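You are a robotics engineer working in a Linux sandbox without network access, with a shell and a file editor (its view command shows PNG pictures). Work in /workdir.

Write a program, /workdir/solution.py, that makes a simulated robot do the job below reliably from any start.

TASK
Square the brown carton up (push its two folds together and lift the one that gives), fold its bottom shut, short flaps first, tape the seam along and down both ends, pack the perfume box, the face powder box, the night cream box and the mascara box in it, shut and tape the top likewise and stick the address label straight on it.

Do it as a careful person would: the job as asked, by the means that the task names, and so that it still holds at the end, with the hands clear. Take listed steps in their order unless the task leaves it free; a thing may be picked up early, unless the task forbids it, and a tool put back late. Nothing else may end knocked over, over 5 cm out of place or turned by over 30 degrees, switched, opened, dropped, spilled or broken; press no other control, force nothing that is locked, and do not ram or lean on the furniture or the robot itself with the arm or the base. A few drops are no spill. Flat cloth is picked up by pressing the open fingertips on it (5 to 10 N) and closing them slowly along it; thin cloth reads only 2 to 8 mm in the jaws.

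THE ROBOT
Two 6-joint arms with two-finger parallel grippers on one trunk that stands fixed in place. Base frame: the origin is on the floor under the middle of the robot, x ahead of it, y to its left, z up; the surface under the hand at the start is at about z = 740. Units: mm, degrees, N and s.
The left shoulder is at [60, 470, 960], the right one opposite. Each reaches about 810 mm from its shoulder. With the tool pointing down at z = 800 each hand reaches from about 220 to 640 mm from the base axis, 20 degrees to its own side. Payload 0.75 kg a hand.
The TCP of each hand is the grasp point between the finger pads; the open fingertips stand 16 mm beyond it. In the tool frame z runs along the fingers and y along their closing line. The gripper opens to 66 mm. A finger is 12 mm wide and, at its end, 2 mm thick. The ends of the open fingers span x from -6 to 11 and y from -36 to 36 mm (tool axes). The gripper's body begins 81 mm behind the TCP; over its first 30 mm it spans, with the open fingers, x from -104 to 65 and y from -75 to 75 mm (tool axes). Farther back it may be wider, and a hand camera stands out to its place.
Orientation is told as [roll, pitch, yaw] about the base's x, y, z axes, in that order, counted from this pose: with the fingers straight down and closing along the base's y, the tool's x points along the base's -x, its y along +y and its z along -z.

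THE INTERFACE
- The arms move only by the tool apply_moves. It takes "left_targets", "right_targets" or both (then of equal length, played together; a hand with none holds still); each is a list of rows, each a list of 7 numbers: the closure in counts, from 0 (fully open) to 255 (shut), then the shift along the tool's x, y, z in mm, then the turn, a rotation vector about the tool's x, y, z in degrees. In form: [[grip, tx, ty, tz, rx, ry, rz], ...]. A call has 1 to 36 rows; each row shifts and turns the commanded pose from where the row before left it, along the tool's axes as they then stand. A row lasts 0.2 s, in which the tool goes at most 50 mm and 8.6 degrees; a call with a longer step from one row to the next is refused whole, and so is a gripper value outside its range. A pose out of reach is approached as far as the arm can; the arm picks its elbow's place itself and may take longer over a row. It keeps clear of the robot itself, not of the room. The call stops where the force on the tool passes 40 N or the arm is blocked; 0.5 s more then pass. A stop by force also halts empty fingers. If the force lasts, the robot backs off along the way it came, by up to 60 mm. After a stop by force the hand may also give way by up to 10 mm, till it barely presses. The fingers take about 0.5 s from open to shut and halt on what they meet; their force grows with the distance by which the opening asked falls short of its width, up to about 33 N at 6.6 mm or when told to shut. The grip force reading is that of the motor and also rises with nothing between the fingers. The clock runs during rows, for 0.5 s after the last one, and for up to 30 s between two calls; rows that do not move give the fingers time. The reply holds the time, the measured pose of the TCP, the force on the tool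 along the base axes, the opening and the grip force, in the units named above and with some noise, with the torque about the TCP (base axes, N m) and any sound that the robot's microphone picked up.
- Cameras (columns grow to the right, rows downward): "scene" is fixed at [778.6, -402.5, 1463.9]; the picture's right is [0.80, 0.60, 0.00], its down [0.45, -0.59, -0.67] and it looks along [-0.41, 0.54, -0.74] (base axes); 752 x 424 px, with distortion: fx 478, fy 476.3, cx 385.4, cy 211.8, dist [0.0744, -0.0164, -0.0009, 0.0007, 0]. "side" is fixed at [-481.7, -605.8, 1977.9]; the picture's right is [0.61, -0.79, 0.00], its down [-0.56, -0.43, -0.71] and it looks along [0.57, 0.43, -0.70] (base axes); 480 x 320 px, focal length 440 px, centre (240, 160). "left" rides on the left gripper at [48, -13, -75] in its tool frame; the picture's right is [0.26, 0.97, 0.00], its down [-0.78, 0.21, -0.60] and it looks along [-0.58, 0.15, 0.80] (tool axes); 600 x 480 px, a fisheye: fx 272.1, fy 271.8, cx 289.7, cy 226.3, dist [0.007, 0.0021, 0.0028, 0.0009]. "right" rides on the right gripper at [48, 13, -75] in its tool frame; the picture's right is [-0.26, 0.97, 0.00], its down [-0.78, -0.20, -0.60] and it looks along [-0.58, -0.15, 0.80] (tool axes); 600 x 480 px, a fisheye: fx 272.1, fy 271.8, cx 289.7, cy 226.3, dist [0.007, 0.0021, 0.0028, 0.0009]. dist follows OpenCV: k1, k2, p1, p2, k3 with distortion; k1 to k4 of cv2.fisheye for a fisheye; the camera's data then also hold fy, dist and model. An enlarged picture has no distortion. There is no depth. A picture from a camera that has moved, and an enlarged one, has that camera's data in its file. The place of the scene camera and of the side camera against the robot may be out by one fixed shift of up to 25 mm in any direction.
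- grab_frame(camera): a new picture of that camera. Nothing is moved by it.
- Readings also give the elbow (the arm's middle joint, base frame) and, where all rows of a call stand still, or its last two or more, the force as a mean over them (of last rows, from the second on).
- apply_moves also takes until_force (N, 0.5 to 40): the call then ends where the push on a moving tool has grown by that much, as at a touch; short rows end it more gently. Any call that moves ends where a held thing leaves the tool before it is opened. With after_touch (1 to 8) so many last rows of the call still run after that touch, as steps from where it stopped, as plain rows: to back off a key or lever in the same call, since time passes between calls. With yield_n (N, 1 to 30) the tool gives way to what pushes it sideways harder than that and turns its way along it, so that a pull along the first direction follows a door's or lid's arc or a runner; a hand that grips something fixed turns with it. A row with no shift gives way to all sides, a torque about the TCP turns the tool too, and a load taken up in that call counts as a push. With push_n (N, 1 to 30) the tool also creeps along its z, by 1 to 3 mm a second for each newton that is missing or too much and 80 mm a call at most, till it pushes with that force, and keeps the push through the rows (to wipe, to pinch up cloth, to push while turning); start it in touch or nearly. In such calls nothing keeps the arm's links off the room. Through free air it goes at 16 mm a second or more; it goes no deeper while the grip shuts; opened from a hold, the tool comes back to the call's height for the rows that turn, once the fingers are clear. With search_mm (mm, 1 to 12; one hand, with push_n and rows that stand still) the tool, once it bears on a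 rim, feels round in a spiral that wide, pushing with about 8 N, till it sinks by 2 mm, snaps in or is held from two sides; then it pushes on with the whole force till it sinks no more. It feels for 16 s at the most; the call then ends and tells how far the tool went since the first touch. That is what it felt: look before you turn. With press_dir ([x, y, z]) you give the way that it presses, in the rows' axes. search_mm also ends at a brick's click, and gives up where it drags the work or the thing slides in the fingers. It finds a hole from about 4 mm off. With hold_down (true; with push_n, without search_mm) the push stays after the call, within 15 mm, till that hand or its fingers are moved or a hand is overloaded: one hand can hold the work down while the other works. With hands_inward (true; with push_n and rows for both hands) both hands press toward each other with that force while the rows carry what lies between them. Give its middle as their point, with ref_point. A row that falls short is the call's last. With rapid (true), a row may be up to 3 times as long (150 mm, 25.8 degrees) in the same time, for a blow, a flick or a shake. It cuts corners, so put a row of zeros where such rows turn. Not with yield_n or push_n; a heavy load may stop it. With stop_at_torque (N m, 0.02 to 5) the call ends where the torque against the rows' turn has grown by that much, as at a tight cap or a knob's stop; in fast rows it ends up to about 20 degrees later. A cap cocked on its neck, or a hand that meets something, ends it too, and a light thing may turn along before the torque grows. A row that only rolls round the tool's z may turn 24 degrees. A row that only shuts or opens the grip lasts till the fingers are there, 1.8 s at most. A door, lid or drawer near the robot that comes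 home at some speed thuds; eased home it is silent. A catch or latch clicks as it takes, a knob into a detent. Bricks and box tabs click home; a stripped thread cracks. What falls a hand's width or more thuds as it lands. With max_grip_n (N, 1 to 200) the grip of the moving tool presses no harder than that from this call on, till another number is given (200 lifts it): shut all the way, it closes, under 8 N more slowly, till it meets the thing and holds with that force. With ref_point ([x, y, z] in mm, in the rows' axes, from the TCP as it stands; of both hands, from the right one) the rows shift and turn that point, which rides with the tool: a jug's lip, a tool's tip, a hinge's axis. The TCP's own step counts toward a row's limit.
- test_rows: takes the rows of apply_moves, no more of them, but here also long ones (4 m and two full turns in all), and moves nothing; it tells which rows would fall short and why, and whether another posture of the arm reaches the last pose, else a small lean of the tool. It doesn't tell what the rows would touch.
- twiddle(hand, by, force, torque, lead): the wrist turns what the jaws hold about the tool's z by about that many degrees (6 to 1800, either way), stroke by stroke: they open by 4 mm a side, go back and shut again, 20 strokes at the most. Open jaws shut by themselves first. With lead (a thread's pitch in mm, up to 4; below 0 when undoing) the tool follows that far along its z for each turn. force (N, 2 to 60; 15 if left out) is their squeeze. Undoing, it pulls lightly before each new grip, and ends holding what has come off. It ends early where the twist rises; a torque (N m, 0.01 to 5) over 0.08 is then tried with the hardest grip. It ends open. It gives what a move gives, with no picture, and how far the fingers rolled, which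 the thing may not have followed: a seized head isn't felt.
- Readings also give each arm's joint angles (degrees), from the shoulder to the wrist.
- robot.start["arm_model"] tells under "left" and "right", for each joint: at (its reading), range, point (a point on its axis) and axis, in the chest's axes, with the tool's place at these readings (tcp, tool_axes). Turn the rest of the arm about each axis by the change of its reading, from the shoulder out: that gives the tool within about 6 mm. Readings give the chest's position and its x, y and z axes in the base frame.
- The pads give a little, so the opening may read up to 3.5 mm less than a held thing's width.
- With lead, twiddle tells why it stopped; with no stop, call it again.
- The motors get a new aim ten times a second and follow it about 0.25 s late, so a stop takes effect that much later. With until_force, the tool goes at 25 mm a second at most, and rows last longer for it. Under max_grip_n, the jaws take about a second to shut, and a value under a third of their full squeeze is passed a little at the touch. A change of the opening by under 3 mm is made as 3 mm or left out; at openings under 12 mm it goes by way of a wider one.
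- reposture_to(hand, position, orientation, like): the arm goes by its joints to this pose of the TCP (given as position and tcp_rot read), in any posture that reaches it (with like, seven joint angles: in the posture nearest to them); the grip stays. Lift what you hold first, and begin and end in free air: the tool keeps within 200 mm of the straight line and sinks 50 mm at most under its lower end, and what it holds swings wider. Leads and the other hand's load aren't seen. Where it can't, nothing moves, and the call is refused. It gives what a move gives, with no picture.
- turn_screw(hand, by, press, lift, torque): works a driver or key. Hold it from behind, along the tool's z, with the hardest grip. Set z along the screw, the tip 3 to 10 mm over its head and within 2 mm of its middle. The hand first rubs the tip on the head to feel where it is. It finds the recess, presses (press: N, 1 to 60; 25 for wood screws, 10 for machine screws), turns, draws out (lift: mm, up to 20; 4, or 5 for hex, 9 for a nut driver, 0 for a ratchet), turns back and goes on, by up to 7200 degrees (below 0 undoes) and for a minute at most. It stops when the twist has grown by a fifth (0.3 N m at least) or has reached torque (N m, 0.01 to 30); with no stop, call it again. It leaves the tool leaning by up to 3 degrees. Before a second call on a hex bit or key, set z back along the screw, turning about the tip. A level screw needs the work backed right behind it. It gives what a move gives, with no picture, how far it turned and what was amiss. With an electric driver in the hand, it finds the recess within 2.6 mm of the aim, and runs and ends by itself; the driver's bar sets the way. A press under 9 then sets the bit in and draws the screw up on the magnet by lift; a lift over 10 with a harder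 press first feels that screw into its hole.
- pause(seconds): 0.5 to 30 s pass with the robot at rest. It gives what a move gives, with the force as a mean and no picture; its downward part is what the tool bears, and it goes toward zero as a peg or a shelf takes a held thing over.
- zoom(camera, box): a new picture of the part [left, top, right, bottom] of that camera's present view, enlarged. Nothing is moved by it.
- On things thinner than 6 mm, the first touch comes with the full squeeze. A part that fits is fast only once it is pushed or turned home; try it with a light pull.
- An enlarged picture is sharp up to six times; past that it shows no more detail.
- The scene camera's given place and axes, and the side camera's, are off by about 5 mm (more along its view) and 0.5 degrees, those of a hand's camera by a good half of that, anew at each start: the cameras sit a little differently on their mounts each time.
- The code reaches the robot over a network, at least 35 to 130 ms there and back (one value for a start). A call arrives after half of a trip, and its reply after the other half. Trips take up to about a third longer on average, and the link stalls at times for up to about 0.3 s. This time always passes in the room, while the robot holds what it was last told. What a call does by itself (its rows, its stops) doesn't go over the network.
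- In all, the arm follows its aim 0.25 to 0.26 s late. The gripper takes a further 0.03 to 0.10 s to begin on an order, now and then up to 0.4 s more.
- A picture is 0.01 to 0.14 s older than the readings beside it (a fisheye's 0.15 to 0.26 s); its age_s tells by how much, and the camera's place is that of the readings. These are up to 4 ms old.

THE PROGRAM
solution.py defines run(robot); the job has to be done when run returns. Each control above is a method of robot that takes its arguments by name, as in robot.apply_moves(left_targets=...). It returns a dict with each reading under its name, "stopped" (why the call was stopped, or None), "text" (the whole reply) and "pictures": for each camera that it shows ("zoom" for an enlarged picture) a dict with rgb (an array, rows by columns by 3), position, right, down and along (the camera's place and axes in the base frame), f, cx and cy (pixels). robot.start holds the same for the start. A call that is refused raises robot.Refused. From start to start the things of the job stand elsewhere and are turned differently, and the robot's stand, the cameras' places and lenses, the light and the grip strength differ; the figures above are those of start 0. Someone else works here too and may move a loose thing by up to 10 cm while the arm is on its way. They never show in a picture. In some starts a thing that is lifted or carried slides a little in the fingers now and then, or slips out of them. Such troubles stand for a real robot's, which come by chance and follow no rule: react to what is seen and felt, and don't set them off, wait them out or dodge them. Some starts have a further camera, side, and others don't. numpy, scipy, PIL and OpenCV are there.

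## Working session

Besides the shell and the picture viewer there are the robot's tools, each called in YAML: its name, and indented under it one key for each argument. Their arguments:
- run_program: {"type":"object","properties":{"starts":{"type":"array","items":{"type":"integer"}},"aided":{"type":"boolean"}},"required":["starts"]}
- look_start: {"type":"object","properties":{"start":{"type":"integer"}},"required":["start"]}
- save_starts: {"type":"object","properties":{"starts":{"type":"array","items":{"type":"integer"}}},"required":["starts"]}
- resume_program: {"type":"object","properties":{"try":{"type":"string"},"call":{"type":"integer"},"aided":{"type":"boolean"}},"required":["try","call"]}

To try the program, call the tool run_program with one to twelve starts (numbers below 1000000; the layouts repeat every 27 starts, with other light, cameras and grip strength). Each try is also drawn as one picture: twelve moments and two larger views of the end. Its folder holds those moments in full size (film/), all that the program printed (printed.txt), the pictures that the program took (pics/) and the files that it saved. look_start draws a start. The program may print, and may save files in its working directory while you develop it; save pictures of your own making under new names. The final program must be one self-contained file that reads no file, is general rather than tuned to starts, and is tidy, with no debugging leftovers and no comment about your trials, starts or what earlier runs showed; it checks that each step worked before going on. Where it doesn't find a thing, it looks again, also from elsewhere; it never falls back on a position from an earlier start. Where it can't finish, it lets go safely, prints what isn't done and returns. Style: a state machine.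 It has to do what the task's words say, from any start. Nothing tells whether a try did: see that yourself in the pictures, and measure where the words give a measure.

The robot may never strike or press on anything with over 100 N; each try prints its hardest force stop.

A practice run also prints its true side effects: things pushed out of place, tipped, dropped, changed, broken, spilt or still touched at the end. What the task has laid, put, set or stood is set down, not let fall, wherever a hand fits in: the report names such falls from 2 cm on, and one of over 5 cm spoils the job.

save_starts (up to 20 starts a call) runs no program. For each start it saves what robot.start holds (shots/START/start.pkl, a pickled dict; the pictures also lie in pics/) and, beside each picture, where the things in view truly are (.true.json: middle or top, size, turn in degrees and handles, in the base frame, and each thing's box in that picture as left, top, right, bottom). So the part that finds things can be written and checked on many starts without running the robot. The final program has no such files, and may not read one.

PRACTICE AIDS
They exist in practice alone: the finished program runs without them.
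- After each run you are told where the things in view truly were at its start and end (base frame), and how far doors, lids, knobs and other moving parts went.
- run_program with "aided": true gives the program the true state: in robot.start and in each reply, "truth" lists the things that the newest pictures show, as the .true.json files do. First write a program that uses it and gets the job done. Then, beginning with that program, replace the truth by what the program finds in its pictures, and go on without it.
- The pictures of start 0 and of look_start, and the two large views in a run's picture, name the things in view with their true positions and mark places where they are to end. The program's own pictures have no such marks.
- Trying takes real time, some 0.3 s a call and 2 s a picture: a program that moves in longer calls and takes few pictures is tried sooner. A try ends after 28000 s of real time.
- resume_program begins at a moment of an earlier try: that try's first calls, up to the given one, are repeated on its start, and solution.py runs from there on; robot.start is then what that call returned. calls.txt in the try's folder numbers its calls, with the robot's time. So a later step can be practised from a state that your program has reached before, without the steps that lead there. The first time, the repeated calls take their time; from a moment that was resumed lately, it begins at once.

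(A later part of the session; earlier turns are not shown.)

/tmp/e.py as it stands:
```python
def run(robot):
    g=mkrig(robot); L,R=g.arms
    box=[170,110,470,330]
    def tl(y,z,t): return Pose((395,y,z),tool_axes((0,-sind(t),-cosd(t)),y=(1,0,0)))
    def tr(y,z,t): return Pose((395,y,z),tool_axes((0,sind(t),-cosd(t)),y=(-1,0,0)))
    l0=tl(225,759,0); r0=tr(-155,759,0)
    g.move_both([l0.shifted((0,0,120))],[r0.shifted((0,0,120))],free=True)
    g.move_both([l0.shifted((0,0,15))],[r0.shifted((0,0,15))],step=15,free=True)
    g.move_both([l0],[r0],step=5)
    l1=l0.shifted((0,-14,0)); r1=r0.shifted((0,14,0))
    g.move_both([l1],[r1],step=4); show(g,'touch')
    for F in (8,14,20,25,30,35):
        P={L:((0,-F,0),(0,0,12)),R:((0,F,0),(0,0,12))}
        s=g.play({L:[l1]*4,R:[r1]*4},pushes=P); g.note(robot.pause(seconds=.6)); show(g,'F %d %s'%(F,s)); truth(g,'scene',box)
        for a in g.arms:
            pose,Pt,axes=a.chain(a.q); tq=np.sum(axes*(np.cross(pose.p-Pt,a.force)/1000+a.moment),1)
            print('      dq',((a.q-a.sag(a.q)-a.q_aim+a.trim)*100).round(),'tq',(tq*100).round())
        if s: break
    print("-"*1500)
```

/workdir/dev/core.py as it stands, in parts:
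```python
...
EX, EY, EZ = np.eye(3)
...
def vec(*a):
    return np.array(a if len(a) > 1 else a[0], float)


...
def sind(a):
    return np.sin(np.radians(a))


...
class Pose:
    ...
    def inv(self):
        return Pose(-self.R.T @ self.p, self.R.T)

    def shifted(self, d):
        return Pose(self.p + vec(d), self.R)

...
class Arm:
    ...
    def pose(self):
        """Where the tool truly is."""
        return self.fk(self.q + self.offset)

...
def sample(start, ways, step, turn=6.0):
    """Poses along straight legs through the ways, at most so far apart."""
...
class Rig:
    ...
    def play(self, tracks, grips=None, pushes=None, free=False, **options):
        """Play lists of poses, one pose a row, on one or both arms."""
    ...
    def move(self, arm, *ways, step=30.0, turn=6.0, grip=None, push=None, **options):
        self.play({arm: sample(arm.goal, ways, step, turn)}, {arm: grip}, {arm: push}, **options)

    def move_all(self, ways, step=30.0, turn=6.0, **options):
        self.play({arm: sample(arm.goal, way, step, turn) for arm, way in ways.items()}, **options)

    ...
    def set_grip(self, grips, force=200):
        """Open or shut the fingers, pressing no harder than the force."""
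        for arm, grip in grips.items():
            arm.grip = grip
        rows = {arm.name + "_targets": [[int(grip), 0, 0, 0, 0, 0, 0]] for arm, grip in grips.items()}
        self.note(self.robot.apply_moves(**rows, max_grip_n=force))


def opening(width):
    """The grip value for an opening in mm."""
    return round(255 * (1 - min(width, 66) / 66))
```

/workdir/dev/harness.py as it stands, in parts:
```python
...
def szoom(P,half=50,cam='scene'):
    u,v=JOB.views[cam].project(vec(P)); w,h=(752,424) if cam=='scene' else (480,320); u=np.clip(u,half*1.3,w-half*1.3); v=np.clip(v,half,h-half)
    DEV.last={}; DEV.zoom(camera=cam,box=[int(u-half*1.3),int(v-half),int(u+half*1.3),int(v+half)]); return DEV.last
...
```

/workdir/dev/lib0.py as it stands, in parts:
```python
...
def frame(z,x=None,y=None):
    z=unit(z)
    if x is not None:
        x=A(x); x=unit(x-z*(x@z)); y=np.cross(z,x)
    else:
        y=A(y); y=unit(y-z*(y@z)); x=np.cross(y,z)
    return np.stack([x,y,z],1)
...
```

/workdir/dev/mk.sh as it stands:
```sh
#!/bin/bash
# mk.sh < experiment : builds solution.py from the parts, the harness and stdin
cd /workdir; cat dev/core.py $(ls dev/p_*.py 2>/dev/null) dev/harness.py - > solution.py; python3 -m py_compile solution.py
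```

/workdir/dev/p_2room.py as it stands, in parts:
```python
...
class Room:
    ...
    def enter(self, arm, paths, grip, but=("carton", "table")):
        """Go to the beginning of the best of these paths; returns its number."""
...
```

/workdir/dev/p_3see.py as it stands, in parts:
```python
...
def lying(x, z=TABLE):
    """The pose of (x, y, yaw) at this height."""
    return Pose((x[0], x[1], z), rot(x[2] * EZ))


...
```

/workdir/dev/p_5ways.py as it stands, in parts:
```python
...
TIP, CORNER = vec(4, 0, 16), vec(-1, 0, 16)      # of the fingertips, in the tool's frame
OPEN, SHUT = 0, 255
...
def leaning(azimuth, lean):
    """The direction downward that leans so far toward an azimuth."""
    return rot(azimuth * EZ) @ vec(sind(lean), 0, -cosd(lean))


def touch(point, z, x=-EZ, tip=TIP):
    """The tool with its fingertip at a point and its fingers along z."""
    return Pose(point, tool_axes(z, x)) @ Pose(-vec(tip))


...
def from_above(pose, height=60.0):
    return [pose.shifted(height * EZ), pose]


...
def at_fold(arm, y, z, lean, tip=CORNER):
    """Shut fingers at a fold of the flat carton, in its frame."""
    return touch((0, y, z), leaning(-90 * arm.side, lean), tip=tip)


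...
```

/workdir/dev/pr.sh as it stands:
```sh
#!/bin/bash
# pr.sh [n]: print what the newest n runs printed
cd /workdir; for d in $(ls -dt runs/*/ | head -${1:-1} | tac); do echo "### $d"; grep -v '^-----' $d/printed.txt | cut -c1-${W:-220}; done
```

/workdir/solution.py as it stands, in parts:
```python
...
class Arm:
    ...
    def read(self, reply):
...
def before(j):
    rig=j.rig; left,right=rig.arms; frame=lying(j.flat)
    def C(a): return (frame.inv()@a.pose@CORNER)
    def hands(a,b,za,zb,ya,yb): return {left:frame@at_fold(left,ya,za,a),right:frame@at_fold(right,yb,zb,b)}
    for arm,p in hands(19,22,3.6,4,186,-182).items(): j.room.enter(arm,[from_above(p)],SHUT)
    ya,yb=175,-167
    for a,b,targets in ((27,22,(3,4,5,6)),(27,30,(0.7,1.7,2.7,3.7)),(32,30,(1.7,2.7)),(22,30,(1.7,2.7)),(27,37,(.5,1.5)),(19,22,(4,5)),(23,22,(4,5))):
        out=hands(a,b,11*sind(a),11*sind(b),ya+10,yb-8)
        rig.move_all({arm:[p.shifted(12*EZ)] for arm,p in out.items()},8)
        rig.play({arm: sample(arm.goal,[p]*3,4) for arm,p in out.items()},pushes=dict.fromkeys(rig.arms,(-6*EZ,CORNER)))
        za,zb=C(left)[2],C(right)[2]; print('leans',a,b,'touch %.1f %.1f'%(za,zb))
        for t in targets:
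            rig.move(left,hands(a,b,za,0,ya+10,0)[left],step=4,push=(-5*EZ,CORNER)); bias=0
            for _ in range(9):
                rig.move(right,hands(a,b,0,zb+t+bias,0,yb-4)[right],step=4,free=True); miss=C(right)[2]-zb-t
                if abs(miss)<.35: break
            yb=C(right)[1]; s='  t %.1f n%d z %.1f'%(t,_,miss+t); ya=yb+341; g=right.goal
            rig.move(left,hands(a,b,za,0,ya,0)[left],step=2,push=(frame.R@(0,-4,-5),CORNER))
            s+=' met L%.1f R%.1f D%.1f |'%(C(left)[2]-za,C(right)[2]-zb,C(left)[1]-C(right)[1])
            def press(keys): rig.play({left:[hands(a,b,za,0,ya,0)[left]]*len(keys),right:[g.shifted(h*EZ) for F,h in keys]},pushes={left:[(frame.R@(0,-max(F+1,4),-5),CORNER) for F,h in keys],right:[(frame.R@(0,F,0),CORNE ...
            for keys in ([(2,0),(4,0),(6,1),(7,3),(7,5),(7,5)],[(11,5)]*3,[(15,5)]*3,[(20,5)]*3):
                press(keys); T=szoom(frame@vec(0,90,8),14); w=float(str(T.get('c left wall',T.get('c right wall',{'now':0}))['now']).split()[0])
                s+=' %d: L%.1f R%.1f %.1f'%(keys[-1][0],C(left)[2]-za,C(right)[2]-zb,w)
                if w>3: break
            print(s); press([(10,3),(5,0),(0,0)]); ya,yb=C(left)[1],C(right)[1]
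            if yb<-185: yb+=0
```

```bash
cd /workdir; W=170 dev/pr.sh
```

```text
### runs/082_start6/
restored (np.float64(0.4949242261056075), '/workdir/runs/077_start6/snap_386.key', 386, 704.4)
   enter left 0 [ 16.  33.  92.  23.  54. -95.] [ 16.  40.  93.  26.  47. -99.] 47
   enter right 0 [ 38.  37.  85.  22.  44. -59.] [ 38.  44.  85.  26.  38. -64.] 2
leans 27 22 touch 4.7 3.1
  t 3.0 n6 z 3.1 met L0.3 R2.6 D354.6 | 7: L0.5 R10.9 2.0 11: L0.6 R12.5 2.0 15: L0.6 R13.9 2.0 20: L0.6 R17.0 2.0
  t 4.0 n8 z 7.6 met L0.5 R7.6 D327.8 | 7: L0.7 R8.8 2.0 11: L0.8 R9.8 2.0 15: L0.7 R10.2 2.0 20: L0.9 R11.2 2.0
  t 5.0 n8 z 8.9 met L0.6 R8.9 D311.5 | 7: L0.9 R9.4 2.0 11: L0.9 R9.5 2.0 15: L0.9 R9.6 2.0 20: L1.6 R10.4 2.0
  t 6.0 n8 z 9.3 met L0.5 R9.4 D335.2 | 7: L0.5 R10.1 2.0 11: L1.5 R10.6 2.0 15: L2.2 R11.2 2.0 20: L3.3 R11.9 2.0
   [471 stop: stopped in row 5 (right hand): the force on the tool passed its limit ]
Traceback (most recent call last):
  File "solution.py", line 1865, in run
    before(JOB)
  File "solution.py", line 1885, in before
    rig.play({arm: sample(arm.goal,[p]*3,4) for arm,p in out.items()},pushes=dict.fromkeys(rig.arms,(-6*EZ,CORNER)))
  File "solution.py", line 328, in play
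    self.regain(stopped, *self.arms)
  File "solution.py", line 338, in regain
    raise Stopped(why)
<run_path>.Stopped: stopped in row 5 (right hand): the force on the tool passed its limit at 46 N (the readings are from after the stop); the commanded pose is now the me
 call 472
```

```bash
cd /workdir; dev/mk.sh <<'E'
END='square'
def before(j):
    rig=j.rig; left,right=rig.arms; frame=lying(j.flat)
    def C(a): return (frame.inv()@a.pose@CORNER)
    def hands(a,b,za,zb,ya,yb): return {left:frame@at_fold(left,ya,za,a),right:frame@at_fold(right,yb,zb,b)}
    for arm,p in hands(19,22,3.6,4,186,-182).items(): j.room.enter(arm,[from_above(p)],SHUT)
    ya,yb=172,-170
    for a,b,targets in ((27,22,(3,4,5,6)),(27,30,(0.7,1.7,2.7,3.7)),(32,30,(1.7,2.7)),(22,30,(1.7,2.7)),(27,37,(.5,1.5)),(19,22,(4,5)),(23,22,(4,5))):
        out=hands(a,b,11*sind(a),11*sind(b),ya+10,yb-8)
        rig.move_all({arm:[p.shifted(12*EZ)] for arm,p in out.items()},8)
        rig.play({arm: sample(arm.goal,[p]*3,4) for arm,p in out.items()},pushes=dict.fromkeys(rig.arms,(-6*EZ,CORNER)))
        za,zb=C(left)[2],C(right)[2]; print('leans',a,b,'touch %.1f %.1f'%(za,zb))
        for t in targets:
            rig.move(left,hands(a,b,za,0,ya+8,0)[left],step=4,push=(-4*EZ,CORNER))
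            for _ in range(9):
                rig.move(right,hands(a,b,0,zb+t,0,yb-4)[right],step=4,free=True); miss=C(right)[2]-zb-t
                if abs(miss)<.35: break
            yb=C(right)[1]; s='  t %.1f n%d z %.1f'%(t,_,miss+t); ya=yb+343; g=right.goal
            for FL in (4,6,8,10,12,14):
                D=C(left)[1]-C(right)[1]
                rig.move(left,hands(a,b,za,0,ya,0)[left],step=2,push=(frame.R@(0,-FL,-4),CORNER))
                if C(left)[1]-C(right)[1]<345: break
            s+=' met %d L%.1f R%.1f D%.1f |'%(FL,C(left)[2]-za,C(right)[2]-zb,C(left)[1]-C(right)[1])
            def press(keys): rig.play({left:[hands(a,b,za,0,ya,0)[left]]*len(keys),right:[g.shifted(h*EZ) for F,h in keys]},pushes={left:[(frame.R@(0,-max(F,FL+1.5),-4),CORNER) for F,h in keys],right:[(frame.R@(0,F,0),CORNER) for F,h in keys]})
            for keys in ([(0,0),(2,0),(4,0),(6,1),(7,3),(7,4),(7,4)],[(11,4)]*3,[(15,4)]*3,[(20,4)]*3):
                press(keys); T=szoom(frame@vec(0,90,8),14); w=float(str(T.get('c left wall',T.get('c right wall',{'now':0}))['now']).split()[0])
                s+=' %d: L%.1f R%.1f %.1f'%(keys[-1][0],C(left)[2]-za,C(right)[2]-zb,w)
                if C(left)[1]-C(right)[1]<335: print(s); return
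                if w>3: break
            print(s,'y %.0f'%yb); press([(10,3),(5,0),(0,0)]); ya,yb=C(left)[1],C(right)[1]
E
```

```text
(no output)
```

resume_program:
  try: "077_start6"
  call: 388
  aided: true

```text
start 6: the program ran to its end; ended at 739 s after 28 calls; force stops 0; side effects: pc carton back is still touched; picture: runs/083_start6/film.png
truly, at the start (base frame, mm): brown carton middle [414.0, 111.0, 742.0], turned -11.0 degrees; perfume box middle [448.0, 323.0, 757.0], turned 32.0 degrees; brown carton inside top [406.0, 72.0, 813.0], turned -11.0 degrees; face powder box middle [319.0, -188.0, 752.0], turned -19.0 degrees; night cream box middle [650.0, 291.0, 758.0], turned -28.0 degrees; mascara box middle [366.0, -92.0, 751.0], turned 139.0 degrees; address label middle [512.0, -186.0, 815.0], turned -61.0 degrees; brown carton left top flap middle [400.0, 193.0, 748.0], turned to 0.0 degrees (shut 90.0, open 0.0); brown carton front top flap middle [430.0, 191.0, 742.0], turned to 0.0 degrees (shut 90.0, open 0.0); brown carton left wall middle [385.0, 117.0, 748.0], turned to 2.0 degrees (shut 90.0, open 0.0); brown carton left bottom flap middle [369.0, 41.0, 748.0], turned to 0.0 degrees (shut 90.0, open 0.0); brown carton front bottom flap middle [398.0, 31.0, 742.0], turned to 0.0 degrees (shut 90.0, open 0.0); brown carton back top flap middle [567.0, 163.0, 751.0], turned to 0.0 degrees (shut 90.0, open 0.0); brown carton back wall middle [551.0, 83.0, 751.0], turned to 178.0 degrees (shut 90.0, open 0.0); brown carton back bottom flap middle [535.0, 4.0, 751.0], turned to 0.0 degrees (shut 90.0, open 0.0); red tape gun middle [507.0, 484.0, 769.0], turned 6.0 degrees
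truly, at the end (base frame, mm): brown carton middle [435.0, 142.0, 742.0], turned -92.0 degrees; perfume box middle [415.0, 573.0, 757.0], turned 65.0 degrees; brown carton inside top [396.0, 143.0, 814.0], turned -92.0 degrees; face powder box middle [328.0, 304.0, 752.0], turned 138.0 degrees; night cream box middle [388.0, 361.0, 758.0], turned 21.0 degrees; mascara box middle [312.0, 513.0, 751.0], turned -161.0 degrees; address label middle [512.0, -187.0, 815.0], turned -61.0 degrees; brown carton right wall middle [429.0, -29.0, 744.0], turned to 2.0 degrees (shut 90.0, open 0.0); brown carton back wall middle [430.0, 2.0, 750.0], turned to 178.0 degrees (shut 90.0, open 0.0); brown carton left top flap middle [514.0, 169.0, 748.0], turned to 0.3 degrees (shut 90.0, open 0.0); brown carton right top flap middle [506.0, -31.0, 744.0], turned to 0.3 degrees (shut 90.0, open 0.0); brown carton left wall middle [436.0, 172.0, 748.0], turned to 2.0 degrees (shut 90.0, open 0.0); brown carton back top flap middle [511.0, -1.0, 750.0], turned to 0.1 degrees (shut 90.0, open 0.0); brown carton right bottom flap middle [352.0, -26.0, 744.0], turned to -0.0 degrees (shut 90.0, open 0.0); brown carton front top flap middle [517.0, 139.0, 742.0], turned to 0.0 degrees (shut 90.0, open 0.0); brown carton back bottom flap middle [349.0, 5.0, 750.0], turned to 0.5 degrees (shut 90.0, open 0.0)
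truly, parts that move: brown carton left top flap turns from 90 (shut) to 0 (open) degrees: 0 at the start, 0 to 0.3 on the way, 0.3 at the end; brown carton front top flap turns from 90 (shut) to 0 (open) degrees: 0 at the start, 0 to 0 on the way, 0 at the end; brown carton left wall turns from 90 (shut) to 0 (open) degrees: 2 at the start, 2 to 2 on the way, 2 at the end; brown carton left bottom flap turns from 90 (shut) to 0 (open) degrees: 0 at the start, 0 to 0.2 on the way, 0.2 at the end; brown carton front bottom flap turns from 90 (shut) to 0 (open) degrees: 0 at the start, 0 to 0 on the way, 0 at the end; brown carton back top flap turns from 90 (shut) to 0 (open) degrees: 0 at the start, -0.2 to 0.1 on the way, 0.1 at the end; brown carton back wall turns from 90 (shut) to 0 (open) degrees: 178 at the start, 178 to 178 on the way, 178 at the end; brown carton back bottom flap turns from 90 (shut) to 0 (open) degrees: 0 at the start, 0 to 0.5 on the way, 0.5 at the end
left 0 [ 16.  33.  92.  23.  54. -95.] [ 16.  40.  93.  26.  47. -99.] 47
   enter right 0 [ 38.  37.  85.  22.  44. -59.] [ 38.  44.  85.  26.  38. -64.] 2
leans 27 22 touch 4.7 3.1
  t 3.0 n0 z 3.3 met 10 L0.5 R2.8 D342.5 | 7: L0.4 R1.8 2.0 11: L0.4 R2.1 2.0 15: L0.4 R2.2 2.0 20: L0.4 R2.6 2.0 y -173
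  t 4.0 n3 z 3.8 met 4 L0.1 R3.9 D343.2 | 7: L0.5 R12.6 2.0
== end at square (call 414, 739 s)
------------------------------------------------------------------------------------------------------------------------------------------------------------------------------------------------------------------------------------------------------------------------------------------------------------------------------------------------------------------------------------------------------------------------------------------------------------------------------------------------------------------------------------------------------------------------------------------------------------------------------------------------------------------------------------------------------------------------------------------------------------------------------------------------------------------------------------------------------------------------------------------------------------------------------------------------------------------------------------------------------------------------------------------------------------------------------------------------------------------------------------------------------------------------------------------------------------------------------------------------------------------------------------------------------------------------------------------------------------------------------------------------------------------------------------------------------------------------------------------------------------------------------------------------------------------------------------------------------------------------------------------------------------------------------------------------------------------------------------------------------------------------------------------------------------------------------------------------------------------------------------------------------------------------------------------------------------------------------------------------------------------------------------------------------------------------------------------------------------------------------------------------------------------------------------
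```

```bash
cd /workdir; W=170 dev/pr.sh
```

```text
### runs/083_start6/
restored (np.float64(0.4949242261056075), '/workdir/runs/077_start6/snap_386.key', 386, 704.4)
   enter left 0 [ 16.  33.  92.  23.  54. -95.] [ 16.  40.  93.  26.  47. -99.] 47
   enter right 0 [ 38.  37.  85.  22.  44. -59.] [ 38.  44.  85.  26.  38. -64.] 2
leans 27 22 touch 4.7 3.1
  t 3.0 n0 z 3.3 met 10 L0.5 R2.8 D342.5 | 7: L0.4 R1.8 2.0 11: L0.4 R2.1 2.0 15: L0.4 R2.2 2.0 20: L0.4 R2.6 2.0 y -173
  t 4.0 n3 z 3.8 met 4 L0.1 R3.9 D343.2 | 7: L0.5 R12.6 2.0
== end at square (call 414, 739 s)
```

```bash
cd /workdir
dev/mk.sh <<'E'
END='square'
def before(j):
    rig=j.rig; left,right=rig.arms; frame=lying(j.flat)
    def edge(arm,k): return CORNER if k[0]=='x' else vec(4,-arm.side*(k[2]/2+2),16)
    def pose(arm,k,y,z): return frame@touch((X[0],y,z),leaning(-90*arm.side,k[1]),-EZ if k[0]=='x' else -EX,edge(arm,k))
    def h(k): return (11 if k[0]=='x' else k[2]+4)*sind(k[1])
    X=[0]; Y={left:171,right:-171}; first=True
    for kl,kr in [(('x',23,0),('y',a,12)) for a in (26,29,32,35,38)]+[(('x',a,0),('y',32,12)) for a in (19,27,31)]+[(('y',38,0),('y',32,12))]+[(('y',a,4),('y',32,12)) for a in (24,29,34)]:
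        K={left:kl,right:kr}; C=lambda a:frame.inv()@a.pose@edge(a,K[a])
        out={a:pose(a,K[a],Y[a]+a.side*9,h(K[a])) for a in rig.arms}
        if first or kl==('y',38,0):
            for a in rig.arms: j.room.enter(a,[from_above(out[a])],opening(K[a][2]))
            first=False
        rig.move_all({a:[p.shifted(12*EZ)] for a,p in out.items()},8)
        if abs(left.width-kl[2])>2: rig.set_grip({left:opening(kl[2])})
        rig.play({a: sample(a.goal,[p]*3,4) for a,p in out.items()},pushes={a:(-6*EZ,edge(a,K[a])) for a in rig.arms})
        Z={a:C(a)[2] for a in rig.arms}; s='%s%d %s%d w %.1f %.1f h %.1f %.1f z %.1f %.1f'%(*kl[:2],*kr[:2],left.width,right.width,h(kl),h(kr),*Z.values())
        def press(keys): rig.play({a:[pose(a,K[a],Y[a],Z[a]+(up if a is right else 0)) for F,up,dn in keys] for a in rig.arms},pushes={a:[(frame.R@(0,-a.side*F,-4 if a is left else dn),edge(a,K[a])) for F,up,dn in keys] for a in rig.arms})
        press([(2,0,-4),(4,0,-4),(6,0,-4),(8,0,-4),(10,0,-4),(11,0,-4),(11,0,-4)])
        s+=' met L%.1f R%.1f D%.1f |'%(C(left)[2]-Z[left],C(right)[2]-Z[right],C(left)[1]-C(right)[1]); Y={a:C(a)[1] for a in rig.arms}
        for keys in ([(9,2,-2),(8,4,0),(8,7,0),(8,9,0),(8,9,0)],[(12,9,0)]*3,[(16,9,0)]*3,[(21,9,0)]*3):
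            press(keys); T=szoom(frame@vec(0,90,8),14); w=float(str(T.get('c left wall',T.get('c right wall',{'now':0}))['now']).split()[0])
            s+=' %d: L%.1f R%.1f %.1f'%(keys[-1][0],C(left)[2]-Z[left],C(right)[2]-Z[right],w)
            if C(left)[1]-C(right)[1]<330: print(s); return
            if w>3.5: break
        press([(10,5,0),(5,0,-2),(0,0,-2)]); Y={a:C(a)[1] for a in rig.arms}; X[0]=(C(left)[0]+C(right)[0])/2; print(s,'x %.0f y %.0f'%(X[0],Y[right]))
        rig.move_all({a:[pose(a,K[a],Y[a]+a.side*9,Z[a]+2)] for a in rig.arms},4)
E
```

```text
(no output)
```

resume_program:
  try: "077_start6"
  call: 388
  aided: true

```text
start 6: the program ran to its end; ended at 719 s after 6 calls; force stops 1, the hardest at 40 N; side effects: none; picture: runs/084_start6/film.png
truly, at the start (base frame, mm): brown carton middle [414.0, 111.0, 742.0], turned -11.0 degrees; perfume box middle [448.0, 323.0, 757.0], turned 32.0 degrees; brown carton inside top [406.0, 72.0, 813.0], turned -11.0 degrees; face powder box middle [319.0, -188.0, 752.0], turned -19.0 degrees; night cream box middle [650.0, 291.0, 758.0], turned -28.0 degrees; mascara box middle [366.0, -92.0, 751.0], turned 139.0 degrees; address label middle [512.0, -186.0, 815.0], turned -61.0 degrees; brown carton left top flap middle [400.0, 193.0, 748.0], turned to 0.0 degrees (shut 90.0, open 0.0); brown carton front top flap middle [430.0, 191.0, 742.0], turned to 0.0 degrees (shut 90.0, open 0.0); brown carton left wall middle [385.0, 117.0, 748.0], turned to 2.0 degrees (shut 90.0, open 0.0); brown carton left bottom flap middle [369.0, 41.0, 748.0], turned to 0.0 degrees (shut 90.0, open 0.0); brown carton front bottom flap middle [398.0, 31.0, 742.0], turned to 0.0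 degrees (shut 90.0, open 0.0); brown carton back top flap middle [567.0, 163.0, 751.0], turned to 0.0 degrees (shut 90.0, open 0.0); brown carton back wall middle [551.0, 83.0, 751.0], turned to 178.0 degrees (shut 90.0, open 0.0); brown carton back bottom flap middle [535.0, 4.0, 751.0], turned to 0.0 degrees (shut 90.0, open 0.0); red tape gun middle [507.0, 484.0, 769.0], turned 6.0 degrees
truly, at the end (base frame, mm): brown carton middle [482.0, 163.0, 742.0], turned -97.0 degrees; perfume box middle [415.0, 573.0, 757.0], turned 65.0 degrees; brown carton inside top [443.0, 168.0, 813.0], turned -97.0 degrees; face powder box middle [328.0, 304.0, 752.0], turned 138.0 degrees; night cream box middle [388.0, 361.0, 758.0], turned 21.0 degrees; mascara box middle [312.0, 513.0, 751.0], turned -161.0 degrees; address label middle [512.0, -187.0, 815.0], turned -61.0 degrees; brown carton left wall middle [486.0, 193.0, 748.0], turned to 2.0 degrees (shut 90.0, open 0.0); brown carton right wall middle [461.0, -6.0, 744.0], turned to 2.0 degrees (shut 90.0, open 0.0); brown carton left bottom flap middle [409.0, 203.0, 748.0], turned to 0.2 degrees (shut 90.0, open 0.0); brown carton left top flap middle [563.0, 183.0, 748.0], turned to 0.3 degrees (shut 90.0, open 0.0); brown carton back wall middle [465.0, 24.0, 751.0], turned to 178.0 degrees (shut 90.0, open 0.0); brown carton right bottom flap middle [384.0, 4.0, 744.0], turned to -0.0 degrees (shut 90.0, open 0.0); label feeder middle [567.0, -156.0, 777.0], turned -61.0 degrees; brown carton front bottom flap middle [402.0, 173.0, 742.0], turned to 0.0 degrees (shut 90.0, open 0.0); brown carton back top flap middle [546.0, 14.0, 751.0], turned to -0.2 degrees (shut 90.0, open 0.0)
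truly, parts that move: brown carton left top flap turns from 90 (shut) to 0 (open) degrees: 0 at the start, 0 to 0.3 on the way, 0.3 at the end; brown carton front top flap turns from 90 (shut) to 0 (open) degrees: 0 at the start, 0 to 0 on the way, 0 at the end; brown carton left wall turns from 90 (shut) to 0 (open) degrees: 2 at the start, 2 to 2 on the way, 2 at the end; brown carton left bottom flap turns from 90 (shut) to 0 (open) degrees: 0 at the start, 0 to 0.2 on the way, 0.2 at the end; brown carton front bottom flap turns from 90 (shut) to 0 (open) degrees: 0 at the start, 0 to 0 on the way, 0 at the end; brown carton back top flap turns from 90 (shut) to 0 (open) degrees: 0 at the start, -0.2 to 0 on the way, -0.2 at the end; brown carton back wall turns from 90 (shut) to 0 (open) degrees: 178 at the start, 178 to 178 on the way, 178 at the end; brown carton back bottom flap turns from 90 (shut) to 0 (open) degrees: 0 at the start, 0 to 0.5 on the way, 0.5 at the end
t else dn),edge(a,K[a])) for F,up,dn in keys] for a in rig.arms})
  File "solution.py", line 328, in play
    self.regain(stopped, *self.arms)
  File "solution.py", line 338, in regain
    raise Stopped(why)
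<run_path>.Stopped: stopped in row 3 (right hand): the force on the tool passed its limit at 40 N (the readings are from after the stop); the commanded pose is now the measured one
 call 392
------------------------------------------------------------------------------------------------------------------------------------------------------------------------------------------------------------------------------------------------------------------------------------------------------------------------------------------------------------------------------------------------------------------------------------------------------------------------------------------------------------------------------------------------------------------------------------------------------------------------------------------------------------------------------------------------------------------------------------------------------------------------------------------------------------------------------------------------------------------------------------------------------------------------------------------------------------------------------------------------------------------------------------------------------------------------------------------------------------------------------------------------------------------------------------------------------------------------------------------------------------------------------------------------------------------------------------------------------------------------------------------------------------------------------------------------------------------------------------------------------------------------------------------------------------------------------------------------------------------------------------------------------------------------------------------------------------------------------------------------------------------------------------------------------------------------------------------------------------------------------------------------------------------------------------------------------------------------------------------------------------------------------------------------------------------------------------------------------------------------------------------------------------------------------------
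```

```bash
cd /workdir; W=190 dev/pr.sh
```

```text
### runs/084_start6/
restored (np.float64(0.4949242261056075), '/workdir/runs/077_start6/snap_386.key', 386, 704.4)
   enter left 0 [ 15.  33.  92.  28.  54. -99.] [  15.   41.   93.   31.   48. -104.] 44
   enter right 0 [36. 36. 88. 29. 41. 23.] [36. 44. 88. 34. 35. 17.] 7
   [391 stop: stopped in row 3 (right hand): the force on the tool passed its limit ]
 File "solution.py", line 1892, in press
    def press(keys): rig.play({a:[pose(a,K[a],Y[a],Z[a]+(up if a is right else 0)) for F,up,dn in keys] for a in rig.arms},pushes={a:[(frame.R@(0,-a.side*F,-4 if a is left else dn),edge(a,K[
  File "solution.py", line 328, in play
    self.regain(stopped, *self.arms)
  File "solution.py", line 338, in regain
    raise Stopped(why)
<run_path>.Stopped: stopped in row 3 (right hand): the force on the tool passed its limit at 40 N (the readings are from after the stop); the commanded pose is now the measured one
 call 392
```

```bash
cd /workdir; ls runs/084_start6/film; tail -8 runs/084_start6/calls.txt; python3 -c "
from PIL import Image
im=Image.open('runs/084_start6/film.png'); im.crop((0,600,1280,1000)).save('v/a.png')"
```

```text
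00_704s.png
01_704s.png
02_704s.png
03_704s.png
04_704s.png
05_704s.png
06_719s.png
07_719s.png
08_719s.png
09_719s.png
10_719s.png
11_719s.png
387 704.4 s grab_frame
388 704.5 s grab_frame
389 709.1 s apply_moves
390 713.2 s apply_moves
391 715.1 s apply_moves
392 716.9 s apply_moves
393 717.9 s apply_moves
394 719.2 s pause
```

View /workdir/v/a.png

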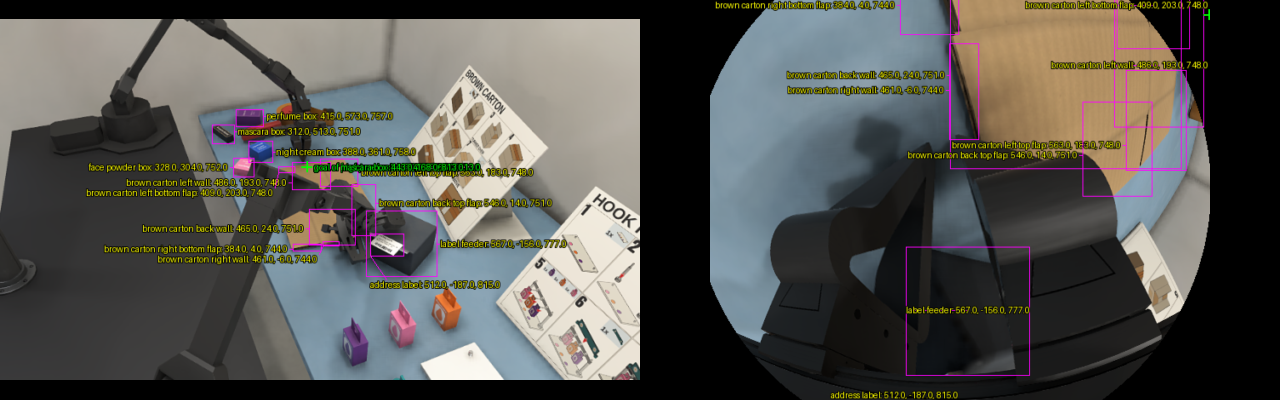

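```bash
cd /workdir; python3 - <<'E'
s=open('solution.py').read(); s=s[s.index("END='square'\ndef before"):]
s=s.replace("pose(a,K[a],Y[a]+a.side*9,h(K[a]))","pose(a,K[a],Y[a]+a.side*6,h(K[a]))")
s=s.replace("def press(keys): rig","def press(keys,FL=0): rig").replace("-a.side*F,-4 if a is left else dn","-a.side*(max(F,FL) if a is left else F),-3 if a is left else dn")
s=s.replace("""        press([(2,0,-4),(4,0,-4),(6,0,-4),(8,0,-4),(10,0,-4),(11,0,-4),(11,0,-4)])
""","""        Y[right]=C(right)[1]; Y[left]=Y[right]+342
        for FL in (3,5,7,9,11,13):
            rig.move(left,pose(left,kl,Y[left],Z[left]),step=2,push=(frame.R@(0,-FL,-3),edge(left,kl)))
            if C(left)[1]-C(right)[1]<345: break
        s+=' FL %d'%FL; press([(2,0,-4),(4,0,-4),(6,0,-4),(8,0,-4)],FL+1)
""").replace("press(keys); T=","press(keys,FL+1); T=")
open('/tmp/e.py','w').write(s)
E
dev/mk.sh < /tmp/e.py
```

```text
(no output)
```

resume_program:
  try: "077_start6"
  call: 388
  aided: true

```text
start 6: the program ran to its end; ended at 822 s after 111 calls; force stops 0; side effects: pc carton right is still touched; pc carton back is still touched; picture: runs/085_start6/film.png
truly, at the start (base frame, mm): brown carton middle [414.0, 111.0, 742.0], turned -11.0 degrees; perfume box middle [448.0, 323.0, 757.0], turned 32.0 degrees; brown carton inside top [406.0, 72.0, 813.0], turned -11.0 degrees; face powder box middle [319.0, -188.0, 752.0], turned -19.0 degrees; night cream box middle [650.0, 291.0, 758.0], turned -28.0 degrees; mascara box middle [366.0, -92.0, 751.0], turned 139.0 degrees; address label middle [512.0, -186.0, 815.0], turned -61.0 degrees; brown carton left top flap middle [400.0, 193.0, 748.0], turned to 0.0 degrees (shut 90.0, open 0.0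); brown carton front top flap middle [430.0, 191.0, 742.0], turned to 0.0 degrees (shut 90.0, open 0.0); brown carton left wall middle [385.0, 117.0, 748.0], turned to 2.0 degrees (shut 90.0, open 0.0); brown carton left bottom flap middle [369.0, 41.0, 748.0], turned to 0.0 degrees (shut 90.0, open 0.0); brown carton front bottom flap middle [398.0, 31.0, 742.0], turned to 0.0 degrees (shut 90.0, open 0.0); brown carton back top flap middle [567.0, 163.0, 751.0], turned to 0.0 degrees (shut 90.0, open 0.0); brown carton back wall middle [551.0, 83.0, 751.0], turned to 178.0 degrees (shut 90.0, open 0.0); brown carton back bottom flap middle [535.0, 4.0, 751.0], turned to 0.0 degrees (shut 90.0, open 0.0); red tape gun middle [507.0, 484.0, 769.0], turned 6.0 degrees
truly, at the end (base frame, mm): brown carton middle [349.0, 115.0, 744.0], turned -70.0 degrees; perfume box middle [415.0, 573.0, 757.0], turned 65.0 degrees; brown carton inside top [311.0, 102.0, 815.0], turned -70.0 degrees; face powder box middle [328.0, 304.0, 752.0], turned 138.0 degrees; night cream box middle [388.0, 361.0, 758.0], turned 21.0 degrees; mascara box middle [312.0, 513.0, 751.0], turned -161.0 degrees; address label middle [512.0, -187.0, 815.0], turned -61.0 degrees; brown carton left top flap middle [411.0, 170.0, 750.0], turned to -0.8 degrees (shut 90.0, open 0.0); brown carton front top flap middle [425.0, 143.0, 743.0], turned to -0.3 degrees (shut 90.0, open 0.0); brown carton right wall middle [407.0, -45.0, 748.0], turned to 2.0 degrees (shut 90.0, open 0.0); brown carton right bottom flap middle [335.0, -71.0, 749.0], turned to 0.5 degrees (shut 90.0, open 0.0); brown carton back wall middle [397.0, -16.0, 754.0], turned to 178.0 degrees (shut 90.0, open 0.0); brown carton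 left wall middle [338.0, 143.0, 749.0], turned to 2.0 degrees (shut 90.0, open 0.0); brown carton back bottom flap middle [321.0, -44.0, 754.0], turned to -0.1 degrees (shut 90.0, open 0.0); label feeder middle [567.0, -156.0, 777.0], turned -61.0 degrees; brown carton back top flap middle [473.0, 12.0, 755.0], turned to -1.1 degrees (shut 90.0, open 0.0)
truly, parts that move: brown carton left top flap turns from 90 (shut) to 0 (open) degrees: 0 at the start, -0.9 to 0.3 on the way, -0.8 at the end; brown carton front top flap turns from 90 (shut) to 0 (open) degrees: 0 at the start, -1 to 0.1 on the way, -0.3 at the end; brown carton left wall turns from 90 (shut) to 0 (open) degrees: 2 at the start, 2 to 3.7 on the way, 2 at the end; brown carton left bottom flap turns from 90 (shut) to 0 (open) degrees: 0 at the start, 0 to 0.2 on the way, 0.2 at the end; brown carton front bottom flap turns from 90 (shut) to 0 (open) degrees: 0 at the start, 0 to 0 on the way, 0 at the end; brown carton back top flap turns from 90 (shut) to 0 (open) degrees: 0 at the start, -1.1 to 0 on the way, -1.1 at the end; brown carton back wall turns from 90 (shut) to 0 (open) degrees: 178 at the start, 176.3 to 178 on the way, 178 at the end; brown carton back bottom flap turns from 90 (shut) to 0 (open) degrees: 0 at the start, -0.1 to 0.5 on the way, -0.1 at the end
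 w 0.0 11.9 h 4.3 9.9 z 4.0 9.1 FL 13 met L0.4 R-0.0 D350.1 | 8: L0.6 R2.6 3.2 12: L0.6 R3.3 3.5 16: L0.6 R4.5 3.7 x -10 y -206
x19 y32 w 0.0 11.9 h 3.6 8.5 z 3.4 7.9 FL 13 met L0.1 R0.1 D355.8 | 8: L0.6 R2.8 2.0 12: L0.7 R3.5 2.0 16: L0.6 R3.8 2.4 21: L0.4 R4.3 2.5 x -12 y -215
x27 y32 w 0.0 12.2 h 5.0 8.5 z 4.7 7.9 FL 7 met L0.3 R0.6 D324.1 | 8: L0.7 R5.7 2.0
== end at square (call 497, 822 s)
---------------------------------------------------------------------------------------------------------------------------------------------------------------------------------------------------------------------------------------------------------------------------------------------------------------------------------------------------------------------------------------------------------------------------------------------------------------------------------------------------------------------------------------------------------------------------------------------------------------------------------------------------------------------------------------------------------------------------------------------------------------------------------------------------------------------------------------------------------------------------------------------------------------------------------------------------------------------------------------------------------------------------------------------------------------------------------------------------------------------------------------------------------------------------------------------------------------------------------------------------------------------------------------------------------------------------------------------------------------------------------------------------------------------------------------------------------------------------------------------------------------------------------------------------------------------------------------------------------------------------------------------------------------------------------------------------------------------------------------------------------------------------------------------------------------------------------------------------------------------------------------------------------------------------------------------------------------------------------------------------------------------------------------------------------------------------------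---------------------------------------------------------------------------------------------------
```

```bash
cd /workdir; W=190 dev/pr.sh
```

```text
### runs/085_start6/
restored (np.float64(0.4949242261056075), '/workdir/runs/077_start6/snap_386.key', 386, 704.4)
   enter left 0 [ 15.  33.  92.  28.  54. -99.] [  15.   41.   93.   31.   48. -104.] 44
   enter right 0 [37. 37. 87. 29. 41. 24.] [37. 44. 87. 34. 35. 18.] 8
x23 y26 w 0.0 12.2 h 4.3 7.0 z 4.2 6.4 FL 5 met L0.3 R0.3 D341.8 | 8: L0.4 R2.1 2.0 12: L0.3 R2.4 2.0 16: L0.3 R2.4 2.2 21: L0.3 R2.6 2.3 x -1 y -179
x23 y29 w 0.0 12.2 h 4.3 7.8 z 4.2 6.7 FL 13 met L0.3 R0.9 D342.7 | 8: L0.5 R1.8 2.2 12: L0.5 R1.9 2.2 16: L0.5 R2.3 2.2 21: L0.6 R3.6 2.7 x -4 y -180
x23 y32 w 0.0 12.1 h 4.3 8.5 z 4.2 7.9 FL 7 met L0.4 R0.2 D342.6 | 8: L0.4 R2.0 2.7 12: L0.5 R2.9 2.8 16: L0.5 R3.3 2.8 21: L0.4 R3.6 2.9 x -5 y -189
x23 y35 w 0.0 12.1 h 4.3 9.2 z 4.1 8.8 FL 13 met L0.3 R0.3 D346.3 | 8: L0.5 R2.1 3.1 12: L0.5 R3.5 3.6 x -8 y -198
x23 y38 w 0.0 11.9 h 4.3 9.9 z 4.0 9.1 FL 13 met L0.4 R-0.0 D350.1 | 8: L0.6 R2.6 3.2 12: L0.6 R3.3 3.5 16: L0.6 R4.5 3.7 x -10 y -206
x19 y32 w 0.0 11.9 h 3.6 8.5 z 3.4 7.9 FL 13 met L0.1 R0.1 D355.8 | 8: L0.6 R2.8 2.0 12: L0.7 R3.5 2.0 16: L0.6 R3.8 2.4 21: L0.4 R4.3 2.5 x -12 y -215
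x27 y32 w 0.0 12.2 h 5.0 8.5 z 4.7 7.9 FL 7 met L0.3 R0.6 D324.1 | 8: L0.7 R5.7 2.0
== end at square (call 497, 822 s)
```

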